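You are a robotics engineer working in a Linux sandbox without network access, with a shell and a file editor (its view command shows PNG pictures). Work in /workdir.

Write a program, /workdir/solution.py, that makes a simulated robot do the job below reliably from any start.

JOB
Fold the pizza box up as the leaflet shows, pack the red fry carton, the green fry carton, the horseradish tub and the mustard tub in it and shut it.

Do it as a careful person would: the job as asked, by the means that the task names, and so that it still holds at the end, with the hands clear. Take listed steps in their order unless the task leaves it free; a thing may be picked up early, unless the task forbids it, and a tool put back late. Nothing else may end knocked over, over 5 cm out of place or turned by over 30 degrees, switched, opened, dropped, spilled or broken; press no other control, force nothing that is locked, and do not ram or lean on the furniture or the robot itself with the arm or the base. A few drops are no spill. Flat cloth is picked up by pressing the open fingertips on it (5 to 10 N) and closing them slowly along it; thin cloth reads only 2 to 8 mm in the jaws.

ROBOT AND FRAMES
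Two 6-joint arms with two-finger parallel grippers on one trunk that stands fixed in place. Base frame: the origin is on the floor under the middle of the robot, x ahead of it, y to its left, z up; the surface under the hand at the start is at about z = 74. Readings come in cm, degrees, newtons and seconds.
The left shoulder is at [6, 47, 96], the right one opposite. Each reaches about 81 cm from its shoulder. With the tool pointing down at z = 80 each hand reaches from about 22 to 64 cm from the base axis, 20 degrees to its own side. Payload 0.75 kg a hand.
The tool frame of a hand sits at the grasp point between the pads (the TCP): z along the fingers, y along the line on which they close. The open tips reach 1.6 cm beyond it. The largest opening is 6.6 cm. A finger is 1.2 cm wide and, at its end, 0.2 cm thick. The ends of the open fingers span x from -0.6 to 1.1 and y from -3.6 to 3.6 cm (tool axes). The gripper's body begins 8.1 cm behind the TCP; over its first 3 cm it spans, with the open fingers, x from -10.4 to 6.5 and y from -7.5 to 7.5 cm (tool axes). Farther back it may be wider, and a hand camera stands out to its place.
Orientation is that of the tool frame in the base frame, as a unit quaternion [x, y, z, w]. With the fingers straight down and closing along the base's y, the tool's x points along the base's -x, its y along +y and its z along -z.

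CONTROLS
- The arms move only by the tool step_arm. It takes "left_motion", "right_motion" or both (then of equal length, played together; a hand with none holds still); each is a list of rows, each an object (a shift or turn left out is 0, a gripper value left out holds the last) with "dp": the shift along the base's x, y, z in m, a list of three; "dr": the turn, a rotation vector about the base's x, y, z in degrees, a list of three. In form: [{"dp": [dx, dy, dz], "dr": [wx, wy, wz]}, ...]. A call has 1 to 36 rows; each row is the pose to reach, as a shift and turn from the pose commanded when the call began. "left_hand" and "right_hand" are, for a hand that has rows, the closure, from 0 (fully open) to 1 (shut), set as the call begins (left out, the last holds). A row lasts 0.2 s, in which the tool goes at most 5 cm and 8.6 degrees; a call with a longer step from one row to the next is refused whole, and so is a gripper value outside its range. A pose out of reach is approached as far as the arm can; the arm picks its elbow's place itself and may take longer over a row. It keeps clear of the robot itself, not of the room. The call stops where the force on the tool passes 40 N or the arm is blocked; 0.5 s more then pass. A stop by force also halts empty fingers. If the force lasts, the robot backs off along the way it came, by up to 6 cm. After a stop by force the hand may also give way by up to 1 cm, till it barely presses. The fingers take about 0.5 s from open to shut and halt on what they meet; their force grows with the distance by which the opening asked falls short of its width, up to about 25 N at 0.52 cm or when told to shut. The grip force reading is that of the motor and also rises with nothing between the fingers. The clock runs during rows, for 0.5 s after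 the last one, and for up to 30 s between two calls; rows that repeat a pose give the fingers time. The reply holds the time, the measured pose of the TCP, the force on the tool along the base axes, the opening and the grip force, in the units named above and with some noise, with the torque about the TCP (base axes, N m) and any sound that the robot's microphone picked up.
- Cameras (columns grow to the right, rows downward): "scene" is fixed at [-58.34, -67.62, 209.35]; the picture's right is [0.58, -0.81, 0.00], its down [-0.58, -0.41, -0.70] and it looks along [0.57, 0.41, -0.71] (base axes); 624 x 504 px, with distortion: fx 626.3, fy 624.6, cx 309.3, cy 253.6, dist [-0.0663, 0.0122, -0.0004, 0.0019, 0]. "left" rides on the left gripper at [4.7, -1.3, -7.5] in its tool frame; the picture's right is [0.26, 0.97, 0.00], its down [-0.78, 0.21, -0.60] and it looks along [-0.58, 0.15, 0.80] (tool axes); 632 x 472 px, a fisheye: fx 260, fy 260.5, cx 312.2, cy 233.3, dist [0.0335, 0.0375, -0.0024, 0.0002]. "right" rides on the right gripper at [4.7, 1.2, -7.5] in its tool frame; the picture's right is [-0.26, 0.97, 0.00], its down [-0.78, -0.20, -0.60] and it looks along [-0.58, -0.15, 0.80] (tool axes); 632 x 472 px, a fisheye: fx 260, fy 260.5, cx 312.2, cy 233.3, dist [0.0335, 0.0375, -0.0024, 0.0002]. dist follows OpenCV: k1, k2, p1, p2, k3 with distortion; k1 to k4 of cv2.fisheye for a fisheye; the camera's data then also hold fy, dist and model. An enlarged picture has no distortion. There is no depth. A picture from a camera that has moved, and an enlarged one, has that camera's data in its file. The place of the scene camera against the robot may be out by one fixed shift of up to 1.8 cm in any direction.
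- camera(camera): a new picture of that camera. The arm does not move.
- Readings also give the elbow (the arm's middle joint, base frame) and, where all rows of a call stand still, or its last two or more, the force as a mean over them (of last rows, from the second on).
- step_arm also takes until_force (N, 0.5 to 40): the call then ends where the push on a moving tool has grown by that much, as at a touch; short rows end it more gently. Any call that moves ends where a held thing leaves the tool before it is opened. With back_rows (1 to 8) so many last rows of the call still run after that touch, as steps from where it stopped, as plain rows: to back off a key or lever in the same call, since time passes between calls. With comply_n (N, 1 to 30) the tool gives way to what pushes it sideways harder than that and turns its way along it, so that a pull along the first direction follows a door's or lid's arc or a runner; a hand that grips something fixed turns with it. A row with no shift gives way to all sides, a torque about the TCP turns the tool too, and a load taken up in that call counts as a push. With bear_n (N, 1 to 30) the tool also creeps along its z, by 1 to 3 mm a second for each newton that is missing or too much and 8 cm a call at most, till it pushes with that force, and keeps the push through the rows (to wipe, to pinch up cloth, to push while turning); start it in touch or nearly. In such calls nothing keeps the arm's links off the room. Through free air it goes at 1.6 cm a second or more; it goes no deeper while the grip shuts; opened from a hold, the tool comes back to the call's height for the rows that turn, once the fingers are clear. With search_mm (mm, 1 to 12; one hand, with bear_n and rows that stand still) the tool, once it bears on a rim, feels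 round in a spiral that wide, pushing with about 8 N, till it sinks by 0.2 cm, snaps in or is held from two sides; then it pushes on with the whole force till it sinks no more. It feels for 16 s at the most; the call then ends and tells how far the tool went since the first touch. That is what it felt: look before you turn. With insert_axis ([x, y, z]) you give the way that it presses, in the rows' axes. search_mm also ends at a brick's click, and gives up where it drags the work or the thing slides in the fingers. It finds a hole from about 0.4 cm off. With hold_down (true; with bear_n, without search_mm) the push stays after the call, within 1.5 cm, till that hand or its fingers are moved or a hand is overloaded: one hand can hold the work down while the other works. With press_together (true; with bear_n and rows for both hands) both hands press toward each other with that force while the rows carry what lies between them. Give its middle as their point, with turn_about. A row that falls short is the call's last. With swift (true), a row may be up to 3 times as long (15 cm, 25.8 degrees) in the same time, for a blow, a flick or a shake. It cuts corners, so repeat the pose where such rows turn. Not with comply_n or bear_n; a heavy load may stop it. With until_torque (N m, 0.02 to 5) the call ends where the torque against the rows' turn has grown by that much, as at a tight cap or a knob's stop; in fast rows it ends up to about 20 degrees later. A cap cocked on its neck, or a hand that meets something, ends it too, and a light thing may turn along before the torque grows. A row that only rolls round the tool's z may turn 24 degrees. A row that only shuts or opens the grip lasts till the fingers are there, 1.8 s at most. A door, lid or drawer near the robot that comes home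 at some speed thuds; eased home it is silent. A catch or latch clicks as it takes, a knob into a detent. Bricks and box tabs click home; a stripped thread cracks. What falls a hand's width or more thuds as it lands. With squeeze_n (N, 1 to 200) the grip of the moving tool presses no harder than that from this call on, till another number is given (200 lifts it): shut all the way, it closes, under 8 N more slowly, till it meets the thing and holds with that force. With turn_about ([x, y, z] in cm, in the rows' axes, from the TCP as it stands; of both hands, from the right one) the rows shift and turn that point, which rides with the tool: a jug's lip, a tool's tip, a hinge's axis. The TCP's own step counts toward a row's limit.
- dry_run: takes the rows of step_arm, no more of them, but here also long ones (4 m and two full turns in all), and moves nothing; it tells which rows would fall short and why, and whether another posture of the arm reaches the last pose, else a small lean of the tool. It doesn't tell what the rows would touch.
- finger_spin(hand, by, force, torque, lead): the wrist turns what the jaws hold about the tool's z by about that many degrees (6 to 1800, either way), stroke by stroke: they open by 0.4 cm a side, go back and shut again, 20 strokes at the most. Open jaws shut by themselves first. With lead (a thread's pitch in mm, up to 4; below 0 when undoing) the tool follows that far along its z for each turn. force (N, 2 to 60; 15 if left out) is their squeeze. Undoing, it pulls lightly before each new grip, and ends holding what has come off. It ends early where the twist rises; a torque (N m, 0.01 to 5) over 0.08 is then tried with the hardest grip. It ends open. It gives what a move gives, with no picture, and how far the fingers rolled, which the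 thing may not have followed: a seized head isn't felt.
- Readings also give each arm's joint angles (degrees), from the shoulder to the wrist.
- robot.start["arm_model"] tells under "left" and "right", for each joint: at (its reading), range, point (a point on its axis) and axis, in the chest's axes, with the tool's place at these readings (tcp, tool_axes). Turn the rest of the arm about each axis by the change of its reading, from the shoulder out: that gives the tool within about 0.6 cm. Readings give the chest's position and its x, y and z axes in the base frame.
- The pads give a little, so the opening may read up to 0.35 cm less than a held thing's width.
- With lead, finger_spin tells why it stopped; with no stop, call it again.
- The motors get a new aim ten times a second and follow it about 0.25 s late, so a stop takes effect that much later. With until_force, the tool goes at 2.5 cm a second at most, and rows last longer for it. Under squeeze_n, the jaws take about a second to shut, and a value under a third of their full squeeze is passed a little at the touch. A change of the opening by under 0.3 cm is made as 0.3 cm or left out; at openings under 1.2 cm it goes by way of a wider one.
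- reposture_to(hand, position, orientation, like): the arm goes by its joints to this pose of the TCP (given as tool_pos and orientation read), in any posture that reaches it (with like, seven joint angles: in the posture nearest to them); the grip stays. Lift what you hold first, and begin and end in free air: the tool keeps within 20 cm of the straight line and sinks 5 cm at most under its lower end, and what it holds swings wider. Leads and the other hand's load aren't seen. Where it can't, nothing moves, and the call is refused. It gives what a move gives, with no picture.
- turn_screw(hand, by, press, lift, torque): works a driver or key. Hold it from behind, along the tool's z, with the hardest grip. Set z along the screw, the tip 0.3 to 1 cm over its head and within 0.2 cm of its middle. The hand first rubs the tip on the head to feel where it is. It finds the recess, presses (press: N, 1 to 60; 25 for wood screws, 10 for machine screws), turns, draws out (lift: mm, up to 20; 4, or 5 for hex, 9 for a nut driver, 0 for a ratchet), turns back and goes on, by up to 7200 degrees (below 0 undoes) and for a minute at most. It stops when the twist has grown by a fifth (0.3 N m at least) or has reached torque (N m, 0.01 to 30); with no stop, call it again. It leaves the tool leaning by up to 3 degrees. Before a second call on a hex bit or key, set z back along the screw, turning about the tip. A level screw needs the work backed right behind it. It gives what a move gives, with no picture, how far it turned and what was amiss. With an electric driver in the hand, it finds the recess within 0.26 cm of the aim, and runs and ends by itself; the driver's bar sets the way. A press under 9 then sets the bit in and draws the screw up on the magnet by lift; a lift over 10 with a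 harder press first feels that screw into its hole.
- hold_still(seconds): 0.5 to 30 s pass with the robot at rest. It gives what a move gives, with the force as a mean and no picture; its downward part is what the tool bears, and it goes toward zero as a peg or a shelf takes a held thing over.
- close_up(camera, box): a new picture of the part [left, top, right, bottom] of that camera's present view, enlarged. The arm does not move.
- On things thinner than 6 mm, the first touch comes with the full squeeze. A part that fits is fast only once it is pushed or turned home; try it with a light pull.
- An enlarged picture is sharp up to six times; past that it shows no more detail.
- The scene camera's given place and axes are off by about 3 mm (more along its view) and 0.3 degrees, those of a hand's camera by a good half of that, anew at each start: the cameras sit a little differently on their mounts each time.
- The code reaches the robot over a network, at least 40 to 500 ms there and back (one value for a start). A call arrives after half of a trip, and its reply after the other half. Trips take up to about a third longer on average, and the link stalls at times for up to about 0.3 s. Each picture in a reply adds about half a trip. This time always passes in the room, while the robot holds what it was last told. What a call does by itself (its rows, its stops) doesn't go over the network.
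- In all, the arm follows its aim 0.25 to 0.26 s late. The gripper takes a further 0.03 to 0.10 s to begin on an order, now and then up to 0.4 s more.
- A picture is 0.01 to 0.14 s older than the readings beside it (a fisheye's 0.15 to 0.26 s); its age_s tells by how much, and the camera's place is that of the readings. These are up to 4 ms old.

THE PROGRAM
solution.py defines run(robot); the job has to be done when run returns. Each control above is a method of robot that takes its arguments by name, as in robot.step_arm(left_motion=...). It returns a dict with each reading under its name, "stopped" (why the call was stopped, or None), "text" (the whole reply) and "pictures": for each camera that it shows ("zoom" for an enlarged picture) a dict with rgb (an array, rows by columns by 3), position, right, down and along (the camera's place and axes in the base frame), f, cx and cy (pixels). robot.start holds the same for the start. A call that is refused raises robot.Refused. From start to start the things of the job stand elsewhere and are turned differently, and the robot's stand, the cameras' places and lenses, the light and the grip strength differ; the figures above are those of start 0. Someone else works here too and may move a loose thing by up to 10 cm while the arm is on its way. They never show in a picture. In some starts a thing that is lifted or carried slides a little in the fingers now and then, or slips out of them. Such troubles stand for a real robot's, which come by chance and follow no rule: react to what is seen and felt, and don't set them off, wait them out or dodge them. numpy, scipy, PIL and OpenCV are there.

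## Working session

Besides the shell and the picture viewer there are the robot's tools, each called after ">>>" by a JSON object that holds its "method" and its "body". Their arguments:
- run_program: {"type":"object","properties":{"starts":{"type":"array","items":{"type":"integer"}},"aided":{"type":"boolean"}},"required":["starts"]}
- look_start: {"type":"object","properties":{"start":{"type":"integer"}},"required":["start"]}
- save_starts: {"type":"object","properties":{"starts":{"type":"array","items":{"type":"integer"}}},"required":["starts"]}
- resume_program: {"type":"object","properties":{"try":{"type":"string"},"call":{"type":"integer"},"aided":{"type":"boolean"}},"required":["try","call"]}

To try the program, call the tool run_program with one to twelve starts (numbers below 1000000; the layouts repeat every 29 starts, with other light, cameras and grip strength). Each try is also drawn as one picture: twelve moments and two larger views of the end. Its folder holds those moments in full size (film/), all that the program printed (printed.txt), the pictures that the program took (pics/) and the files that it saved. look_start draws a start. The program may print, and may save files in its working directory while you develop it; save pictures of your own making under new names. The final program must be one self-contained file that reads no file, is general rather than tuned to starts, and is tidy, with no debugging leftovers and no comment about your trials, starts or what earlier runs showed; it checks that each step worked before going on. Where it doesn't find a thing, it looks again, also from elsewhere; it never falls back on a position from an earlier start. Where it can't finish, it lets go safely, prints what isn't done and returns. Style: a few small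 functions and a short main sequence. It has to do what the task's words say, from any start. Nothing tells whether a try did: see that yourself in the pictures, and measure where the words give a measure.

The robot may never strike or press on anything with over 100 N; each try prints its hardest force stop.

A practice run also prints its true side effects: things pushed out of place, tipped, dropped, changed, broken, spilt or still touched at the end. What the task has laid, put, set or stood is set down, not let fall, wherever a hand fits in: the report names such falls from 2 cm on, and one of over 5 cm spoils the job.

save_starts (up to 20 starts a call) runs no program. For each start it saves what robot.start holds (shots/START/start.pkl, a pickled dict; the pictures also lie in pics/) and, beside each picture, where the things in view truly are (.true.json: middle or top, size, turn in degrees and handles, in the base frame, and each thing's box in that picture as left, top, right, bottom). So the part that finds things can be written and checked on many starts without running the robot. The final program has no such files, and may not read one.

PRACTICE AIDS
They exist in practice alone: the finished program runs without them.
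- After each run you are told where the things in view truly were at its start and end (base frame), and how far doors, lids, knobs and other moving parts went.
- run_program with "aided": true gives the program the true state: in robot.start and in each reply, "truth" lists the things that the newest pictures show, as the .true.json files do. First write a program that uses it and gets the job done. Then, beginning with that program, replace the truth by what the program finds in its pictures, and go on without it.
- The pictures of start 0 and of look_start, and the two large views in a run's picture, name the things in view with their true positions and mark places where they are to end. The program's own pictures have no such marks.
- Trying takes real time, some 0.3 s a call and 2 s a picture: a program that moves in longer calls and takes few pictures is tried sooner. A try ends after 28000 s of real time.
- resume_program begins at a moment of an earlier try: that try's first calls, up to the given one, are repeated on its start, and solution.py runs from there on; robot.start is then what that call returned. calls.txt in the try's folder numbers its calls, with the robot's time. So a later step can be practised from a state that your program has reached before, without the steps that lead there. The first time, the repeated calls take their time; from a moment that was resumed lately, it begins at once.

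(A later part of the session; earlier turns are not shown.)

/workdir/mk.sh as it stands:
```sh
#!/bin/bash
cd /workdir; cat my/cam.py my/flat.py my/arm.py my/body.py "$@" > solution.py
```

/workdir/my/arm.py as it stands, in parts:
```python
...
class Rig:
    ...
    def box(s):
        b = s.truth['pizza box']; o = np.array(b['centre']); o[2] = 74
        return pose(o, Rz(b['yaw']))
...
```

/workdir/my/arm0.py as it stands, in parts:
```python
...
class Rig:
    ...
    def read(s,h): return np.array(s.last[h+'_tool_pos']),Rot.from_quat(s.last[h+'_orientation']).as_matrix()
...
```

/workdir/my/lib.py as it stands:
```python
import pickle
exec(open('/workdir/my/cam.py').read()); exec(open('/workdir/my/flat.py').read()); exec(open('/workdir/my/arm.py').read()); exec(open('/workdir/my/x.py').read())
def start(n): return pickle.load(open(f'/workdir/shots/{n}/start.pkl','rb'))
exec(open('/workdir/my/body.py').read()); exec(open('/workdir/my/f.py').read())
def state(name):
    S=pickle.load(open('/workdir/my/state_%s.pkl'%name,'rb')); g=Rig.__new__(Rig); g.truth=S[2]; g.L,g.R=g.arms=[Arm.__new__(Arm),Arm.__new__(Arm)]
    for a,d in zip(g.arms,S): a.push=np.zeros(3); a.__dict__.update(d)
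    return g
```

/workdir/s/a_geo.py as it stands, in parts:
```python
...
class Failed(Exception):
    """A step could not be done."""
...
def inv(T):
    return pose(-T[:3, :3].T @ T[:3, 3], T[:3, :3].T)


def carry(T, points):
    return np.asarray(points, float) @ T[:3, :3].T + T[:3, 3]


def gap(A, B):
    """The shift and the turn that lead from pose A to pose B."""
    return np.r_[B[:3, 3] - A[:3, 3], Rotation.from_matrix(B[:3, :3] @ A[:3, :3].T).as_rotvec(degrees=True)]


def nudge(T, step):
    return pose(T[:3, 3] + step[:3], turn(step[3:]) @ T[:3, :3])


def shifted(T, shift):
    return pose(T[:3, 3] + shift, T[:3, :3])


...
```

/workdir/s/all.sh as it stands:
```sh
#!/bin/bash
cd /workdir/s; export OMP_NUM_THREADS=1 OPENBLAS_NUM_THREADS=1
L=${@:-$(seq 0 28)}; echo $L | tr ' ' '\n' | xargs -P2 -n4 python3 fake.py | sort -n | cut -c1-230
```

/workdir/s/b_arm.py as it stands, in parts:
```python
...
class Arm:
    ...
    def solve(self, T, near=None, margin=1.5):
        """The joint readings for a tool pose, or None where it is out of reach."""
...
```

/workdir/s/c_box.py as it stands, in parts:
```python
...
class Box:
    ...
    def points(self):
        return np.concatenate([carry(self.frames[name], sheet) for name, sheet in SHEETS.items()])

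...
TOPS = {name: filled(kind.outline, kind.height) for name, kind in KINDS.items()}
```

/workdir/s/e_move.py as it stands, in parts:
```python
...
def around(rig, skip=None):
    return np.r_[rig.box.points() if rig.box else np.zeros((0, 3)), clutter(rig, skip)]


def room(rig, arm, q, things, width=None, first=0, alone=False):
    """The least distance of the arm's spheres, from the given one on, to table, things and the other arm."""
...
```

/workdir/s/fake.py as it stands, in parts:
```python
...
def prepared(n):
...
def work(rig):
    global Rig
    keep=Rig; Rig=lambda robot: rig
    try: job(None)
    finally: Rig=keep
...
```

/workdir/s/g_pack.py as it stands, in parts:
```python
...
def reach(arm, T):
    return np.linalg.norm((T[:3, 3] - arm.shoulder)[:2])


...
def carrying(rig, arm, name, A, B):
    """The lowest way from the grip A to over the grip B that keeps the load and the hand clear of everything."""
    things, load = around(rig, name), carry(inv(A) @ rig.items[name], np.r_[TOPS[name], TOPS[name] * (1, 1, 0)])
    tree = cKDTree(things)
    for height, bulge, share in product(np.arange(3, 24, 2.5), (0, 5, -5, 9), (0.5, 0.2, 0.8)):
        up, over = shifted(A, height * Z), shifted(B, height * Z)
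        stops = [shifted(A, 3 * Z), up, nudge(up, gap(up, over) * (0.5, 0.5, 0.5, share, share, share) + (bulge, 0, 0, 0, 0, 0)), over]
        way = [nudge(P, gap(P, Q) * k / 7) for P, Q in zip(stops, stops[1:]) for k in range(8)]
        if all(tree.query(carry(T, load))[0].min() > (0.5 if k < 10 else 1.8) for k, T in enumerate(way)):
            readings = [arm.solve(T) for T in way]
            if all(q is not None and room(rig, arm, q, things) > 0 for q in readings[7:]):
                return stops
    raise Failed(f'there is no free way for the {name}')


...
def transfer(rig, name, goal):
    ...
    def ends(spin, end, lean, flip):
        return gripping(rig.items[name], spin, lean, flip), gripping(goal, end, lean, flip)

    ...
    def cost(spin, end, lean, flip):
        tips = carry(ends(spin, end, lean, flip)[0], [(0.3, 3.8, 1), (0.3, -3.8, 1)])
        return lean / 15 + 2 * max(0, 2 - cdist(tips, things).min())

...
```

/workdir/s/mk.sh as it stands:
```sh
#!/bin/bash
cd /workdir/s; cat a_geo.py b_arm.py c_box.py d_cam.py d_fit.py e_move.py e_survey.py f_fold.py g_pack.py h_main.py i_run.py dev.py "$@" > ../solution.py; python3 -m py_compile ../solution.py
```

```bash
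cd /workdir/s; cat dev.py fake.py lib.py res.sh plan.py tr.py pk.py; ls ../runs | tail -20
```

```text
import pickle, os, time
np.set_printoptions(precision=2,suppress=True,linewidth=200)
NAMES={'front':'front wall','top':'wall top','inner':'inner wall','back':'back wall','lid':'lid','flap':'lid flap'}
for _s,_w in ((1,'right'),(-1,'left')):
    NAMES['side',_s]=_w+' side'; NAMES['wing',_s]=_w+' lid wing'; NAMES['front ear',_s]=_w+' front ear'; NAMES['back ear',_s]=_w+' back ear'
SHORT={k:(k if isinstance(k,str) else {'side':'S','wing':'W','front ear':'FE','back ear':'BE'}[k[0]]+'+-'[k[1]<0]) for k in NAMES}
TRUST=False
def say(*a):
    with open('res.txt','a') as f: print(*a,file=f)
class Spy:
    def __init__(s,robot,truth=None,n=0):
        s.r=robot; s.start=robot.start; s.Refused=robot.Refused; s.truth=truth or {}; s.n=n; s.k=0; s.see(robot.start)
    def see(s,r):
        s.fresh={t['name'].replace('pizza box ',''):t for t in r.get('truth',[])}; s.truth.update(s.fresh)
        for k,p in r.get('pictures',{}).items(): p['file']='%03d_%s'%(s.n*(r is not s.start),k); p['k']=s.k; s.k+=r is not s.start
        if 'clock' in r: s.clock=r['clock']
        if r.get('stopped'): say('STOP',r['stopped'][:110])
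        for l in r.get('text','').split('\n'):
            if any(w in l for w in ('sound','click','thud','heard','short','crack')): say('TEXT',l[:200])
        return r
    def __getattr__(s,k):
        def f(**kw):
            s.n+=1; return s.see(getattr(s.r,k)(**kw))
        return f
def truebox(rig):
    t=rig.robot.truth; b=t['pizza box']
    return Box((*b['centre'][:2],b['yaw']),{k:t[v]['now'] for k,v in NAMES.items() if v in t})
def trueitem(rig,name):
    t=rig.robot.truth[name]; was=rig.items.get(name,np.eye(4)); y0=np.degrees(np.arctan2(was[1,0],was[0,0]))
    return standing(*t['centre'][:2],y0+((t['yaw']-y0)%180-90)*(KINDS[name] is CARTON),t['foot_top_z'][0]-TABLE)
_was={}
def tell(rig,tag,*more):
    if 'pizza box' not in rig.robot.truth: return say(f"[{rig.robot.n} {rig.robot.clock:.0f}s]",tag,*more)
    b=rig.robot.truth['pizza box']; a=truebox(rig).angles
    say(f"[{rig.robot.n} {rig.robot.clock:.0f}s]",tag,*more,'|',*b['centre'],b['yaw'],b['tilt'] or '',*[f"{SHORT[k]}={v:.0f}" for k,v in a.items() if abs(v-_was.get(k,0))>1.5]); _was.update({k:v for k,v in a.items() if abs(v-_was.get(k,0))>1.5})
def tip(arm,H,off=0): return carry(inv(H),carry(arm.tool(),(0.27,off,1.6)))
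def state(rig):
    d={k:v for k,v in rig.__dict__.items() if k not in ('robot','arms','box','greys','held','scene','front')}
    d['items']=dict(d['items'])
    return dict(front=rig.front and rig.front.name,rig=d,arms=[dict(a.__dict__) for a in rig.arms],box=rig.box and (rig.box.place,rig.box.angles),greys={k and k.name:v for k,v in rig.greys.items()},
        held=rig.held and (rig.held[0].name,*rig.held[1:]),scene={**rig.scene,'rgb':rig.scene['rgb'].shape},truth=dict(rig.robot.truth),n=rig.robot.n)
def restore(S,robot=None):
    rig=Rig.__new__(Rig); rig.__dict__.update(S['rig']); rig.items=dict(rig.items); rig.robot=robot; rig.arms=[Arm.__new__(Arm),Arm.__new__(Arm)]
    for a,d in zip(rig.arms,S['arms']): a.__dict__.update(d)
    by={None:None,**{a.name:a for a in rig.arms}}
    rig.box=S['box'] and Box(*S['box']); rig.greys={by[k]:v for k,v in S['greys'].items()}; rig.held=S['held'] and (by[S['held'][0]],*S['held'][1:])
    rig.front=by[S.get('front')]
    rig.scene={**S['scene'],'rgb':np.zeros(S['scene']['rgb'],np.uint8)}
    return rig
def record(rig,kind,views=(),**k):
    with open('rec.pkl','ab') as f: pickle.dump(dict(kind=kind,views=[v.meta for v in views],**k),f)
def save(rig,tag):
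    record(rig,'state',tag=tag,state=state(rig))
def records(run):
    out=[]
    with open(f'/workdir/runs/{run}/rec.pkl','rb') as f:
        while f.peek(1): out.append(pickle.load(f))
    return out
def load(robot,run,n):
    S=[r['state'] for r in records(run) if r['kind']=='state' and r['state']['n']==n][-1]
    rig=restore(S,Spy(robot,S['truth'],n))
    if 'left_tool_pos' in robot.start: rig.note(robot.start)
    return rig
_view=View.__init__
def _init(s,rig,picture,arm=None):
    _view(s,rig,picture,arm); s.meta=dict(picture={k:v for k,v in picture.items() if k!='rgb'},arm=arm and arm.name,arms=[(a.q.copy(),a.width) for a in rig.arms])
View.__init__=_init
_track,_find,_fit,_chart,_ensure=track,find,fit,chart,ensure
def aided(rig): return rig.robot is not None and 'pizza box' in rig.robot.truth
def traced(e):
    import traceback; return [(x.name,x.lineno) for x in traceback.extract_tb(e.__traceback__)][1:]
def track(rig,views,expect,sure):
    S=state(rig)
    if aided(rig): rig.wait(0.5)
    fresh=dict(rig.robot.fresh); record(rig,'track',views,state=S,expect=expect,sure=sure,truth=fresh)
    share=_track(rig,views,expect,sure); box=rig.box
    if 'pizza box' in fresh:
        t=truebox(rig); d=box.place-t.place; d[2]=(d[2]+180)%360-180
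        bad=[f"{SHORT[k]} {v:.0f}/{t.angles[k]:.0f}" for k,v in box.angles.items() if NAMES[k] in fresh and abs(v-t.angles[k])>(7 if k in expect or k in ('back','lid') else 14)]
        if bad or np.abs(d/(.4,.4,1.5)).max()>1 or share<.7: say('  seen off',rig.robot.n,d,'%.2f'%share,*bad)
    elif expect or share<.7: say('  seen',box.place,'%.2f'%share,*[f"{SHORT[k]}={box.angles[k]:.0f}" for k in expect])
def find(rig,name,views,*area):
    S=state(rig); ok=_find(rig,name,views,*area)
    if aided(rig) and len(views)<6: rig.wait(0.5)
    record(rig,'find',views,state=S,name=name,area=area,truth=dict(rig.robot.truth),fresh=name in rig.robot.fresh)
    if aided(rig) and name in rig.robot.truth:
        T=trueitem(rig,name); t=rig.robot.truth[name]
        say('   true',t['centre'],t['tilt'] or '','in box',carry(inv(truebox(rig).floor),T[:3,3]),'off',gap(T,rig.items[name])[[0,1,5]] if ok else None,'' if name in rig.robot.fresh else 'stale')
        if TRUST: rig.items[name]=T; return True
    return ok
def chart(rig,views):
    record(rig,'chart',views,state=state(rig)); rig.edge=20; _chart(rig,views)
def ensure(rig,step,*a):
    save(rig,step.__name__); say('--',rig.robot.n,step.__name__,a[-1]); _ensure(rig,step,*a)
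_note=Rig.note
def _logged(rig,reply):
    _note(rig,reply)
    if isinstance(rig.robot,Spy):
        with open('log.txt','a') as f: print(rig.robot.n,reply.get('clock'),*[f"{a.name[0]} {a.tool()[:3,3]} e{gap(a.tool(a.goal),a.tool()).round(1)} F{a.force.round()} w{a.width} |" for a in rig.arms],reply.get('stopped') or '',file=f)
    return reply
Rig.note=_logged
def finish(robot,run,n,first):
    rig=load(robot,run,n)
    for step in steps(rig)[first:]: ensure(rig,*step)
    withdraw(rig)
def peek(rig,arm):
    p=rig.look(arm.name); tell(rig,'peek',p['k'],arm.width)
main=job=run
def run(robot):
    try: main(Spy(robot))
    except Exception as e:
        import traceback; say('ERROR',repr(e)[:200],[(x.name,x.lineno) for x in traceback.extract_tb(e.__traceback__)][1:])
"""Offline stand-in: perfect arm, box that does what is expected."""
exec(open('/workdir/s/lib.py').read())
import traceback
class Fake:
    class Refused(Exception): pass
    def __init__(s,n): s.start=start(n); s.clock=0; s.rig=None; s.n=0; s.truth={}
    def reply(s):
        r={'stopped':None,'text':'click','clock':s.clock}; s.n+=1
        for a in s.rig.arms:
            q=np.zeros(7); q[JOINTS]=a.goal; r[a.name+'_joint angles']=q; r[a.name+'_wrist_force']=[0,0,0]; r[a.name+'_finger_gap']=a.width
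        return r
    def step_arm(s,**k):
        for a in s.rig.arms:
            if a.name+'_hand' in k: a.width={11:5.9,10:5.05}.get(k.get('squeeze_n'),OPEN*(1-k[a.name+'_hand']))
            if k.get(a.name+'_hand')==1: a.width=max(a.width,0.7 if sys._getframe(3).f_code.co_name=='crimp' else 0.2)
            if sys._getframe(3).f_code.co_name=='fold_ear' and a.width>5: a.width=0.2
            rows=k.get(a.name+'_motion')
            if rows: n=len(rows)
        s.clock+=0.2*n+0.8; return s.reply()
    def hold_still(s,seconds): s.clock+=seconds; return s.reply()
    def reposture_to(s,**k): return s.reply()
def slipped(*a): return np.zeros(3)
def observe(rig,expect={},eyes=(),sure=False):
    rig.box=rig.box.bent(expect); return rig.box
def locate(*a): pass
def tell(rig,tag,*a):
    if tag in ('TROUBLE','NOT DONE'): raise Stop(a)
class Stop(Exception): pass
def save(*a): pass
LOG=[]
def say(*a):
    LOG.append(' '.join(map(str,a)))
Rig.note=_note
_choose=choose
def choose(rig,arms,options,poses,things,cost=lambda *o:0,alone=False):
    try: return _choose(rig,arms,options,poses,things,cost,alone)
    except Failed:
        R=[(a,trial(a,poses(*o))) for a,o in product(arms,options)]; R=[(a,r) for a,r in R if r is not None]
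        if not R:
            k=max(next((k for k in range(1,len(P)+1) if trial(a,P[:k]) is None)) for a,P in ((a,poses(*o)) for a,o in product(arms,options)))
            raise Failed(f'no reach (pose {k-1})')
        raise Failed('no room: %d reach, things %.1f, with other arm %.1f'%(len(R),*[max(min(room(rig,a,q,things,OPEN,FINGERS,al) for q in r) for a,r in R) for al in (True,False)]))
def prepared(n):
    f=Fake(n); rig=Rig(f); f.rig=rig; T=things(n); b=T['pizza box']; f.truth=T
    rig.box=Box((*b['centre'][:2],b['yaw']))
    for name in KINDS: rig.items[name]=trueitem(rig,name)
    fn=f'/tmp/chart{n}.pkl'
    if not os.path.exists(fn):
        rig.arms[0].error,rig.arms[1].error,rig.scene_error=pickle.load(open('/tmp/cal.pkl','rb'))[n]
        V=[View(rig,rig.scene)]+[View(rig,f.start['pictures'][a.name],a) for a in rig.arms]; _chart(rig,V)
        pickle.dump((rig.edge,rig.fixed,rig.barred),open(fn,'wb'))
    rig.edge,rig.fixed,rig.barred=pickle.load(open(fn,'rb'))
    for a in rig.arms: a.error=np.zeros(15)
    for a in rig.arms: park(rig,a)
    return rig
def where(e): return [(x.name,x.lineno) for x in traceback.extract_tb(e.__traceback__) if x.name not in ('<module>','ensure','job','work')]
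def survey(rig): pass
def peek(*a): pass
def work(rig):
    global Rig
    keep=Rig; Rig=lambda robot: rig
    try: job(None)
    finally: Rig=keep
if __name__=='__main__':
  for n in map(int,[a for a in sys.argv[1:] if a!='-v']):
    t=time.time(); LOG.clear(); rig=prepared(n)
    try: work(rig); out=f'ok {rig.robot.clock:.0f}s {rig.robot.n} calls'
    except Stop as e: out=f'FAILED {e} {[l for l in LOG if l[:2]=="--"][-1:]}'
    if '-v' in sys.argv: print('\n'.join(LOG))
    print(n,'edge',rig.edge,out,[l[5:8]+('!' if l.endswith('False') else '%.0f'%np.linalg.norm(np.diff(np.array(re.findall(r'-?[\d.]+',l),float).reshape(2,2),axis=0))) for l in LOG if l[:4]=='room'],'cpu',round(time.time()-t),flush=True)
import pickle,time,json,glob,sys,re
for f in ('a_geo','b_arm','c_box','d_cam','d_fit','e_move','e_survey','f_fold','g_pack','h_main','i_run','dev'): exec(compile(open(f'/workdir/s/{f}.py').read(),f,'exec'))
say=lambda *a: None
def start(n): return pickle.load(open(f'/workdir/shots/{n}/start.pkl','rb'))
def things(n):
    T={}
    for f in glob.glob(f'/workdir/shots/{n}/pics/*.true.json'):
        for t in json.load(open(f))['things']: T[t['name']]=t
    return T
_files={}
def picfile(run,p):
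    if run not in _files: _files[run]=[(f,json.load(open(f))) for f in sorted(glob.glob(f'/workdir/runs/{run}/pics/*.json'),key=lambda f:int(f.split('/')[-1].split('_')[0])) if 'true' not in f]
    n,cam=p['file'].split('_'); n=int(n)
    if n==0: return f'/workdir/runs/{run}/pics/000_{cam}.png'
    return [f for f,j in _files[run] if not f.split('/')[-1].startswith('000')][p['k']][:-4]+'png'
def revive(run,r):
    rig=restore(r['state']); keep=[(a.q,a.width) for a in rig.arms]; V=[]
    for m in r['views']:
        for a,(q,w) in zip(rig.arms,m['arms']): a.q,a.width=q,w
        V.append(View(rig,{**m['picture'],'rgb':cv2.imread(picfile(run,m['picture']))[...,::-1]},{None:None,**{a.name:a for a in rig.arms}}[m['arm']]))
    for a,(q,w) in zip(rig.arms,keep): a.q,a.width=q,w
    return rig,V
def draw(rig,v,reach=.4,size=(400,300)):
    im=v.picture['rgb'][...,::-1].copy(); c=Contour(rig.box,v,reach); rim=rig.box.rim()
    for p,f in zip(v.pixels(rim[0][c.index]+c.face*rim[2][c.index]),c.found): cv2.circle(im,tuple(p.astype(int).tolist()),2,(0,255,0) if f else (0,0,255),-1)
    return cv2.resize(im,size,interpolation=cv2.INTER_AREA)
def show(ims,cols):
    ims=[im if im.ndim==3 else cv2.cvtColor(np.clip((im+1)*127,0,255).astype(np.uint8),cv2.COLOR_GRAY2BGR) for im in ims]
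    ims=[cv2.resize(im,ims[0].shape[1::-1]) for im in ims]; ims+=[ims[0]*0]*(-len(ims)%cols)
    cv2.imwrite('/workdir/my/a.png',np.vstack([np.hstack(ims[k:k+cols]) for k in range(0,len(ims),cols)]))
#!/bin/bash
# res.sh run pattern-from
for d in /workdir/runs/$1_*; do echo "== $d"; sed -n "/${2:-.}/,\$p" $d/res.txt | cut -c1-${3:-170}; done
import sys
argv=sys.argv[1:]; sys.argv=['x']; __name__='m'
exec(open('/workdir/s/fake.py').read())
def plan(rig,n,extra=[]):
    s=3.2; im=np.full((int(82*s),int(140*s),3),255,np.uint8)
    P=lambda p:(int((70-p[1])*s),int((92-p[0])*s))
    def dots(pts,c,r=1):
        for p in pts: cv2.circle(im,P(p),r,c,-1)
    dots(rig.barred,(225,225,225),2); dots(rig.fixed,(120,120,120))
    for pts,c in extra: dots(pts,c)
    for name,p in PANELS.items(): cv2.polylines(im,[np.array([P(q) for q in carry(rig.box.frames[name],np.c_[p[3],np.zeros(len(p[3]))])])],True,(40,90,140),1)
    for name,c in zip(KINDS,((0,0,255),(0,160,0),(200,0,200),(0,200,220))): dots(carry(rig.items[name],TOPS[name]),c,2)
    for a in rig.arms:
        for r in (27,58): cv2.circle(im,P(a.shoulder),int(r*s),(255,150,0),1)
    cv2.putText(im,str(n),(5,15),0,.5,(0,0,0)); cv2.rectangle(im,(0,0),im.shape[1::-1],(0,0,0))
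    return im
if argv:
    ims=[]
    for n in map(int,argv):
        rig=prepared(n); ims.append(plan(rig,n,[(work_area(rig,*stations(rig))[::3],(180,230,255))]))
    show(ims,3)
exec(open('lib.py').read())
def truth_of(r):
    t=r['truth']; b=t.get('pizza box')
    return b and Box((*b['centre'][:2],b['yaw']),{**r['state']['box'][1],**r['expect'],**{k:t[v]['now'] for k,v in NAMES.items() if v in t}})
def wire(box,v,size=(400,300)):
    im=v.picture['rgb'][...,::-1].copy(); P=box.rim()[0]; vis=box.depth(v.eye[:3,3],P)>1-0.6/np.linalg.norm(P-v.eye[:3,3],axis=1)
    for p in v.pixels(P[vis]): cv2.circle(im,tuple(p.astype(int).tolist()),1,(0,255,0),-1)
    im[v.seen<.5]=im[v.seen<.5]*.6+(60,0,0)
    return cv2.resize(im,size,interpolation=cv2.INTER_AREA)
if __name__=='__main__':
    run=sys.argv[1]; R=[r for r in records(run) if r['kind']=='track']; print(len(R))
    print([(k,r['state']['n'],{SHORT[a]:b for a,b in r['expect'].items()}) for k,r in enumerate(R) if r['expect']])
    ims=[]
    for k in map(int,sys.argv[2:]):
        rig,V=revive(run,R[k]); ims+=[wire(truth_of(R[k]),v) for v in V[:2]]
    if ims: show(ims,4)
import sys,glob,cv2,numpy as np
ims=[]
for spec in sys.argv[2:]:
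    run,ks=spec.split(':'); F=[f for f in sorted(glob.glob(f'/workdir/runs/{run}/pics/*.png'),key=lambda f:int(f.split('/')[-1].split('_')[0])) if not f.split('/')[-1].startswith('000')]
    for k in ks.split(','):
        im=cv2.resize(cv2.imread(F[int(k)]),(400,300),interpolation=cv2.INTER_AREA); cv2.putText(im,f'{run[4:]} {k}',(5,15),0,.5,(0,255,255)); ims.append(im)
c=int(sys.argv[1]); ims+=[ims[0]*0]*(-len(ims)%c)
cv2.imwrite('/workdir/my/a.png',np.vstack([np.hstack(ims[k:k+c]) for k in range(0,len(ims),c)]))
067_start10
068_start10
069_start10
070_start10
071_start10
072_start10
073_start13
073_start22
073_start3
073_start8
074_start0
074_start1
074_start10
074_start2
074_start4
074_start9
075_start13
075_start3
075_start6
075_start8
```

```bash
cd /workdir/s; ./all.sh 0 19 20 8
```

```text
Traceback (most recent call last):
  File "h_main", line 8, in ensure
    r={'stopped':None,'text':'click','clock':s.clock}; s.n+=1
               ^^^^^^^^^^^^^^^^^^^^^
  File "g_pack", line 200, in pack
  File "g_pack", line 60, in transfer
    global Rig
          ^^^^
  File "g_pack", line 30, in carrying
    LOG=[]
        ^^
Failed: there is no free way for the green fry carton

During handling of the above exception, another exception occurred:

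Traceback (most recent call last):
  File "i_run", line 8, in run
    r={'stopped':None,'text':'click','clock':s.clock}; s.n+=1
        ^^^^^^^^^^^^^^^^^^^^^
  File "dev", line 94, in ensure
  File "h_main", line 14, in ensure
    if a.name+'_hand' in k: a.width={11:5.9,10:5.05}.get(k.get('squeeze_n'),OPEN*(1-k[a.name+'_hand']))
    ^^^^^^^^^^^^^^^^^^^^^^^^^^^^^^^^^^^^^^^^^^^^^^^^^^^^^^
  File "/workdir/s/fake.py", line 27, in tell
    if tag in ('TROUBLE','NOT DONE'): raise Stop(a)
                                      ^^^^^^^^^^^^^
Stop: ("Failed('there is no free way for the green fry carton')", [('pack', 200), ('transfer', 60), ('carrying', 30)])

During handling of the above exception, another exception occurred:

Traceback (most recent call last):
  File "/workdir/s/fake.py", line 67, in <module>
    try: work(rig); out=f'ok {rig.robot.clock:.0f}s {rig.robot.n} calls'
         ~~~~^^^^^
  File "/workdir/s/fake.py", line 62, in work
    try: job(None)
         ~~~^^^^^^
  File "i_run", line 10, in run
    q=np.zeros(7); q[JOINTS]=a.goal; r[a.name+'_joint angles']=q; r[a.name+'_wrist_force']=[0,0,0]; r[a.name+'_finger_gap']=a.width
            ^^^^^^^^^^^^^
AttributeError: 'NoneType' object has no attribute 'Refused'
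```

```bash
cd /workdir/s; sed -i 's/try: job(None)/try: job(rig.robot)/' fake.py; cat > t.py <<'E'
import sys
argv=sys.argv[1:]; sys.argv=['x']; __name__='m'
exec(open('/workdir/s/fake.py').read())
_carrying=carrying
def carrying(rig,arm,name,A,B):
    try: return _carrying(rig,arm,name,A,B)
    except Failed:
        print(name,arm.name,'A',A[:3,3],A[:3,2],'B',B[:3,3],B[:3,2],gap(A,B),'box',rig.box.place, 'reach',reach(arm,A),reach(arm,B))
        things, load = around(rig, name), carry(inv(A) @ rig.items[name], np.r_[TOPS[name], TOPS[name] * (1, 1, 0)])
        tree = cKDTree(things)
        for height, bulge, share in product(np.arange(3, 24, 2.5), (0,-5), (0.5,)):
            up, over = shifted(A, height * Z), shifted(B, height * Z)
            stops = [shifted(A, 3 * Z), up, nudge(up, gap(up, over) * (0.5, 0.5, 0.5, share, share, share) + (bulge, 0, 0, 0, 0, 0)), over]
            way = [nudge(P, gap(P, Q) * k / 7) for P, Q in zip(stops, stops[1:]) for k in range(8)]
            print(height,bulge,'load',np.array([tree.query(carry(T, load))[0].min() for T in way[::3]]).round(1),'room',np.array([-99 if arm.solve(T) is None else room(rig,arm,arm.solve(T),things) for T in way[::3]]).round(1))
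        raise
for n in map(int,argv):
    rig=prepared(n)
    try: work(rig); print(n,'ok')
    except Stop as e: print(n,e)
E
export OMP_NUM_THREADS=1; python3 t.py 0 19 > /tmp/a.txt & python3 t.py 20 8 >/tmp/b.txt; wait; cat /tmp/a.txt /tmp/b.txt
```

```text
green fry carton right A [ 30.19 -34.61  76.05] [-0.34  0.01 -0.94] B [36.26  5.31 76.33] [ 0.34 -0.   -0.94] [   6.07   39.92    0.28    0.      0.   -178.7 ] box [ 36.54   4.41 179.3 ] reach 27.18565548294352 60.42733109992466
3.0 0 load [4.2 4.2 4.2 5.8 2.  0.2 0.2 0.2] room [ 2.1  2.1  2.1 -0.3 -1.6 -1.  -0.1  1. ]
3.0 -5 load [4.2 4.2 4.2 6.2 2.  0.1 0.1 0.3] room [ 2.1  2.1  2.1 -0.3 -1.6 -1.5 -0.9  1. ]
5.5 0 load [4.2 4.3 4.7 6.3 0.1 0.3 0.3 0.6] room [ 2.1  2.1  2.3  0.1 -1.5 -1.   1.   3. ]
5.5 -5 load [4.2 4.3 4.7 6.4 0.1 0.3 0.3 0.5] room [ 2.1  2.1  2.3  0.1 -1.6 -1.3 -0.5  2.8]
8.0 0 load [4.2 4.7 6.  4.4 0.2 0.5 0.9 3. ] room [ 2.1  2.3  2.6  0.7 -1.1 -0.7  2.   5. ]
8.0 -5 load [4.2 4.7 6.  4.5 0.2 0.2 0.3 2.8] room [ 2.1  2.3  2.6  0.7 -1.  -0.8  1.1  4.9]
10.5 0 load [4.2 5.3 7.3 3.3 0.1 0.6 0.9 5.5] room [2.1 2.5 3.  1.6 0.1 0.2 3.7 7.2]
10.5 -5 load [4.2 5.3 7.3 3.5 0.1 0.2 0.2 5.3] room [2.1 2.5 3.  1.6 0.  0.6 3.1 7. ]
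13.0 0 load [4.2 6.  7.1 3.3 0.2 2.2 2.3 7.8] room [2.1 2.6 4.1 2.2 0.1 1.8 5.6 9.4]
13.0 -5 load [4.2 6.  7.1 3.5 0.2 0.2 1.4 7.3] room [2.1 2.6 4.1 2.2 0.8 1.9 5.1 9.2]
15.5 0 load [4.2 6.8 7.1 3.8 0.3 2.2 4.3 9.2] room [ 2.1  2.7  4.7  3.   0.5  3.6  7.5 11.7]
15.5 -5 load [4.2 6.8 7.1 4.  0.2 0.2 3.3 8.8] room [ 2.1  2.7  4.7  3.   1.6  4.1  7.2 11.6]
18.0 0 load [ 4.2  7.3  7.4  4.3  0.3  3.3  6.3 11. ] room [ 2.1  3.   5.4  3.7  1.2  5.6  9.7 13.9]
18.0 -5 load [ 4.2  7.3  7.4  4.5  0.3  2.5  5.3 10.6] room [ 2.1  3.   5.4  3.7  2.7  6.4  9.4 13.6]
20.5 0 load [ 4.2  7.1  7.7  5.1  2.8  4.8  8.3 13. ] room [ 2.1  3.4  6.2  5.   3.4  7.7 11.8 15.6]
20.5 -5 load [ 4.2  7.1  7.7  5.2  2.8  4.7  7.3 12.7] room [ 2.1  3.4  6.2  5.   4.2  8.2 11.2 15.4]
23.0 0 load [ 4.2  7.1  8.1  6.7  5.3  6.6 10.3 15. ] room [ 2.1  4.1  7.1  6.9  5.8  9.7 13.8 16.8]
23.0 -5 load [ 4.2  7.1  8.1  6.9  5.3  6.5  9.3 14.8] room [ 2.1  4.1  7.1  6.9  6.4 10.1 13.  15.6]
0 ("Failed('there is no free way for the green fry carton')", [('pack', 200), ('transfer', 60), ('carrying', 6), ('carrying', 30)])
red fry carton right A [ 48.33 -37.98  76.05] [ 0.  0. -1.] B [40.29 -1.25 76.33] [ 0.  0. -1.] [  -8.05   36.72    0.28   -0.     -0.   -175.36] box [ 40.04   2.25 179.64] reach 43.274404261263165 57.17074347393364
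3.0 0 load [4.  4.  4.  5.3 3.4 0.3 0.2 0.2] room [ 2.9  2.9  2.9  0.2 -2.  -1.  -1.   1.5]
3.0 -5 load [4.  4.  4.  5.2 3.4 0.3 0.2 0.2] room [ 2.9  2.9  2.9  0.2 -2.  -0.8 -0.5  1.5]
5.5 0 load [4.  4.1 4.5 5.8 1.3 0.2 0.2 0.5] room [ 2.9  3.1  3.3  0.5 -0.9 -0.6 -0.5  3.6]
5.5 -5 load [4.  4.1 4.5 5.8 1.3 0.2 0.1 0.5] room [ 2.9  3.1  3.3  0.5 -1.3 -0.6 -0.1  3.6]
8.0 0 load [4.  4.5 5.8 5.  0.2 0.2 0.2 3. ] room [ 2.9  3.3  3.6  1.  -0.3 -0.6  0.2  5. ]
8.0 -5 load [4.  4.5 5.8 5.  0.2 0.1 0.3 3. ] room [ 2.9  3.3  3.6  1.  -0.5 -0.1  2.   5.4]
10.5 0 load [4.  5.1 7.6 4.1 0.2 0.1 1.2 5.5] room [ 2.9  3.4  4.2  2.6  0.  -0.4  1.1  6.3]
10.5 -5 load [4.  5.1 7.6 4.1 0.2 0.  1.2 4.3] room [ 2.9  3.4  4.2  2.5 -0.3  1.3  4.   7.3]
13.0 0 load [4.  5.8 7.8 4.1 0.3 0.5 3.  6.5] room [ 2.9  3.6  5.2  3.4  0.6 -0.4  2.3  7.4]
13.0 -5 load [4.  5.8 7.8 4.1 0.3 0.5 2.5 5.5] room [ 2.9  3.6  5.2  3.3 -0.2  2.9  5.2  8.4]
15.5 0 load [4.  6.7 7.8 4.4 0.3 0.7 4.4 8. ] room [2.9 3.8 6.  4.3 1.6 1.6 4.1 9. ]
15.5 -5 load [4.  6.7 7.8 4.4 0.2 0.6 3.3 7.1] room [2.9 3.8 6.  4.2 0.1 3.9 6.3 9.8]
18.0 0 load [4.  7.6 8.1 4.7 0.3 0.7 5.3 9.7] room [ 2.9  4.2  6.6  5.4  1.9  3.7  6.  10.8]
18.0 -5 load [4.  7.6 8.1 4.7 0.3 0.7 4.9 9. ] room [ 2.9  4.2  6.6  5.2  0.9  5.3  7.7 11.5]
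20.5 0 load [ 4.   7.8  8.4  5.4  2.8  2.9  6.  11.5] room [ 2.9  4.7  7.5  6.5  3.8  5.9  8.1 12.6]
20.5 -5 load [ 4.   7.8  8.4  5.4  2.8  2.9  6.  10.9] room [ 2.9  4.7  7.5  6.3  3.3  6.8  9.4 13.3]
23.0 0 load [ 4.   7.8  8.8  7.   5.3  5.4  7.5 13.4] room [ 2.9  5.2  8.3  8.   6.1  8.3 10.1 14.5]
23.0 -5 load [ 4.   7.8  8.8  7.   5.3  5.4  7.5 12.9] room [ 2.9  5.2  8.3  7.9  5.8  8.4 11.2 15.1]
19 ("Failed('there is no free way for the red fry carton')", [('pack', 200), ('transfer', 60), ('carrying', 6), ('carrying', 30)])
green fry carton right A [ 55.   -33.54  76.05] [ 0.19 -0.29 -0.94] B [36.26  5.31 76.33] [ 0.34 -0.   -0.94] [-18.74  38.85   0.28   0.     0.    56.21] box [ 36.54   4.4  179.21] reach 50.82907684292465 60.43531283252054
3.0 0 load [0.2 0.2 0.2 0.3 2.5 0.1 0.1 0.4] room [ 0.9  0.9  0.9  1.3 -1.5 -0.9 -0.6  0.6]
3.0 -5 load [0.2 0.2 0.2 0.8 2.  0.2 0.2 0.6] room [ 0.9  0.9  0.9  1.9 -1.9 -0.8 -0.2  1. ]
5.5 0 load [0.2 1.1 2.2 2.5 1.1 0.2 0.3 0.5] room [ 0.9  1.8  2.7  2.6 -1.3 -0.2  0.9  2.1]
5.5 -5 load [0.2 1.1 2.2 2.6 0.2 0.2 0.2 1. ] room [ 0.9  1.8  2.7  1.9 -1.3 -0.3  1.1  3. ]
8.0 0 load [0.2 2.2 4.3 5.  0.2 0.1 0.4 2.8] room [ 0.9  2.7  4.8  3.1 -1.5  0.2  2.1  4.3]
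8.0 -5 load [0.2 2.2 4.3 4.9 0.2 0.2 0.2 3.1] room [ 0.9  2.7  4.8  2.5 -1.6  0.2  3.2  5. ]
10.5 0 load [0.2 3.2 6.4 4.4 0.2 0.2 0.7 5.3] room [ 0.9  3.8  5.8  4.2 -0.7  0.   2.4  6.5]
10.5 -5 load [0.2 3.2 6.4 3.9 0.2 0.2 0.2 5.5] room [ 0.9  3.8  5.8  3.5 -0.7  2.2  5.2  7.2]
13.0 0 load [0.2 4.3 7.2 4.4 0.3 0.4 2.6 7.8] room [0.9 4.8 6.6 4.8 0.4 0.1 3.8 8.8]
13.0 -5 load [0.2 4.3 7.2 3.9 0.4 0.3 2.  8. ] room [ 0.9  4.8  6.6  4.1 -0.6  3.8  6.5  9.4]
15.5 0 load [0.2 5.4 7.2 4.9 0.2 2.1 4.6 9.8] room [ 0.9  5.3  7.2  6.1  1.7  2.   5.5 11.2]
15.5 -5 load [0.2 5.4 7.2 4.4 0.4 0.7 4.  9.8] room [ 0.9  5.3  7.2  5.6  0.1  5.3  7.7 11.7]
18.0 0 load [ 0.2  6.4  7.6  6.   2.4  4.1  6.6 11.5] room [ 0.9  5.8  8.2  8.   3.3  4.   7.5 13. ]
18.0 -5 load [ 0.2  6.4  7.6  5.4  1.   2.7  6.1 11.5] room [ 0.9  5.8  8.2  7.6  1.3  6.5  9.2 13.7]
20.5 0 load [ 0.2  7.2  8.5  6.5  3.9  6.1  8.7 13.4] room [ 0.9  6.3  9.5 10.1  4.9  6.1  9.4 14.9]
20.5 -5 load [ 0.2  7.2  8.5  6.   2.9  5.1  8.1 13.5] room [ 0.9  6.3  9.5  9.7  3.4  7.3 10.9 15.5]
23.0 0 load [ 0.2  7.2  9.   7.9  6.   8.2 10.7 15.5] room [ 0.9  6.6 11.1 12.1  6.9  8.4 11.4 16.8]
23.0 -5 load [ 0.2  7.2  9.   7.5  5.4  7.3 10.2 15.6] room [ 0.9  6.6 11.1 11.8  5.8  8.8 12.7 16.3]
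20 ("Failed('there is no free way for the green fry carton')", [('pack', 200), ('transfer', 60), ('carrying', 6), ('carrying', 30)])
8 ok
```

```bash
cd /workdir/s; python3 - <<'E'
s=open('g_pack.py').read()
a=s.index('    tree = cKDTree(things)'); b=s.index("    raise Failed(f'there is no free way")
s=s[:a]+'''    tree, card = cKDTree(things), cKDTree(rig.box.points())
    for height, part, bulge, share in product(np.arange(3, 24, 2.5), (0.75, 0.5), (0, 5, -5, 9), (0.5, 0.2, 0.8)):
        up = shifted(A, height * Z)
        middle = nudge(up, gap(A, B) * (part, part, 0, share, share, share) + (bulge, 0, 0, 0, 0, 0))
        stops = [shifted(A, 3 * Z), up, middle, shifted(B, min(height, 10) * Z)]
        way = [nudge(P, gap(P, Q) * k / 7) for P, Q in zip(stops, stops[1:]) for k in range(8)]
        if all(card.query(carry(T, load))[0].min() > 0.5 for T in way[:8]) and all(tree.query(carry(T, load))[0].min() > 1.8 for T in way[7:]):
            readings = [arm.solve(T) for T in way]
            if all(q is not None for q in readings) and all(room(rig, arm, q, things) > 0 for q in readings[7:]):
                return stops
'''+s[b:]
s=s.replace('''        tips = carry(ends(spin, end, lean, flip)[0], [(0.3, 3.8, 1), (0.3, -3.8, 1)])
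        return lean / 15 + 2 * max(0, 2 - cdist(tips, things).min())''','''        A, B = ends(spin, end, lean, flip)
        return lean / 15 + abs(gap(A, B)[5]) / 300 + 2 * max(0, 2 - cdist(carry(A, [(0.3, 3.8, 1), (0.3, -3.8, 1)]), things).min())''')
open('g_pack.py','w').write(s)
E
./all.sh 0 19 20 13 3 6 1 2; ./mk.sh
```

```text
0 edge 22.5 ok 666s 212 calls ['red24', 'gre15'] cpu 32
1 edge 27.5 ok 652s 209 calls ['red8', 'mus7'] cpu 28
2 edge 18.5 ok 669s 211 calls ['red34', 'gre4'] cpu 29
3 edge 23.5 ok 666s 211 calls ['red23', 'gre12', 'hor11'] cpu 26
6 edge 22.5 ok 665s 211 calls ['red22', 'gre7', 'gre11'] cpu 30
13 edge 32.5 ok 650s 210 calls ['red12', 'gre11', 'mus4'] cpu 25
19 edge 32.5 ok 684s 224 calls ['red6', 'hor3', 'gre7', 'mus6'] cpu 35
20 edge 28.5 ok 660s 211 calls ['red7', 'gre7', 'gre12'] cpu 35
```

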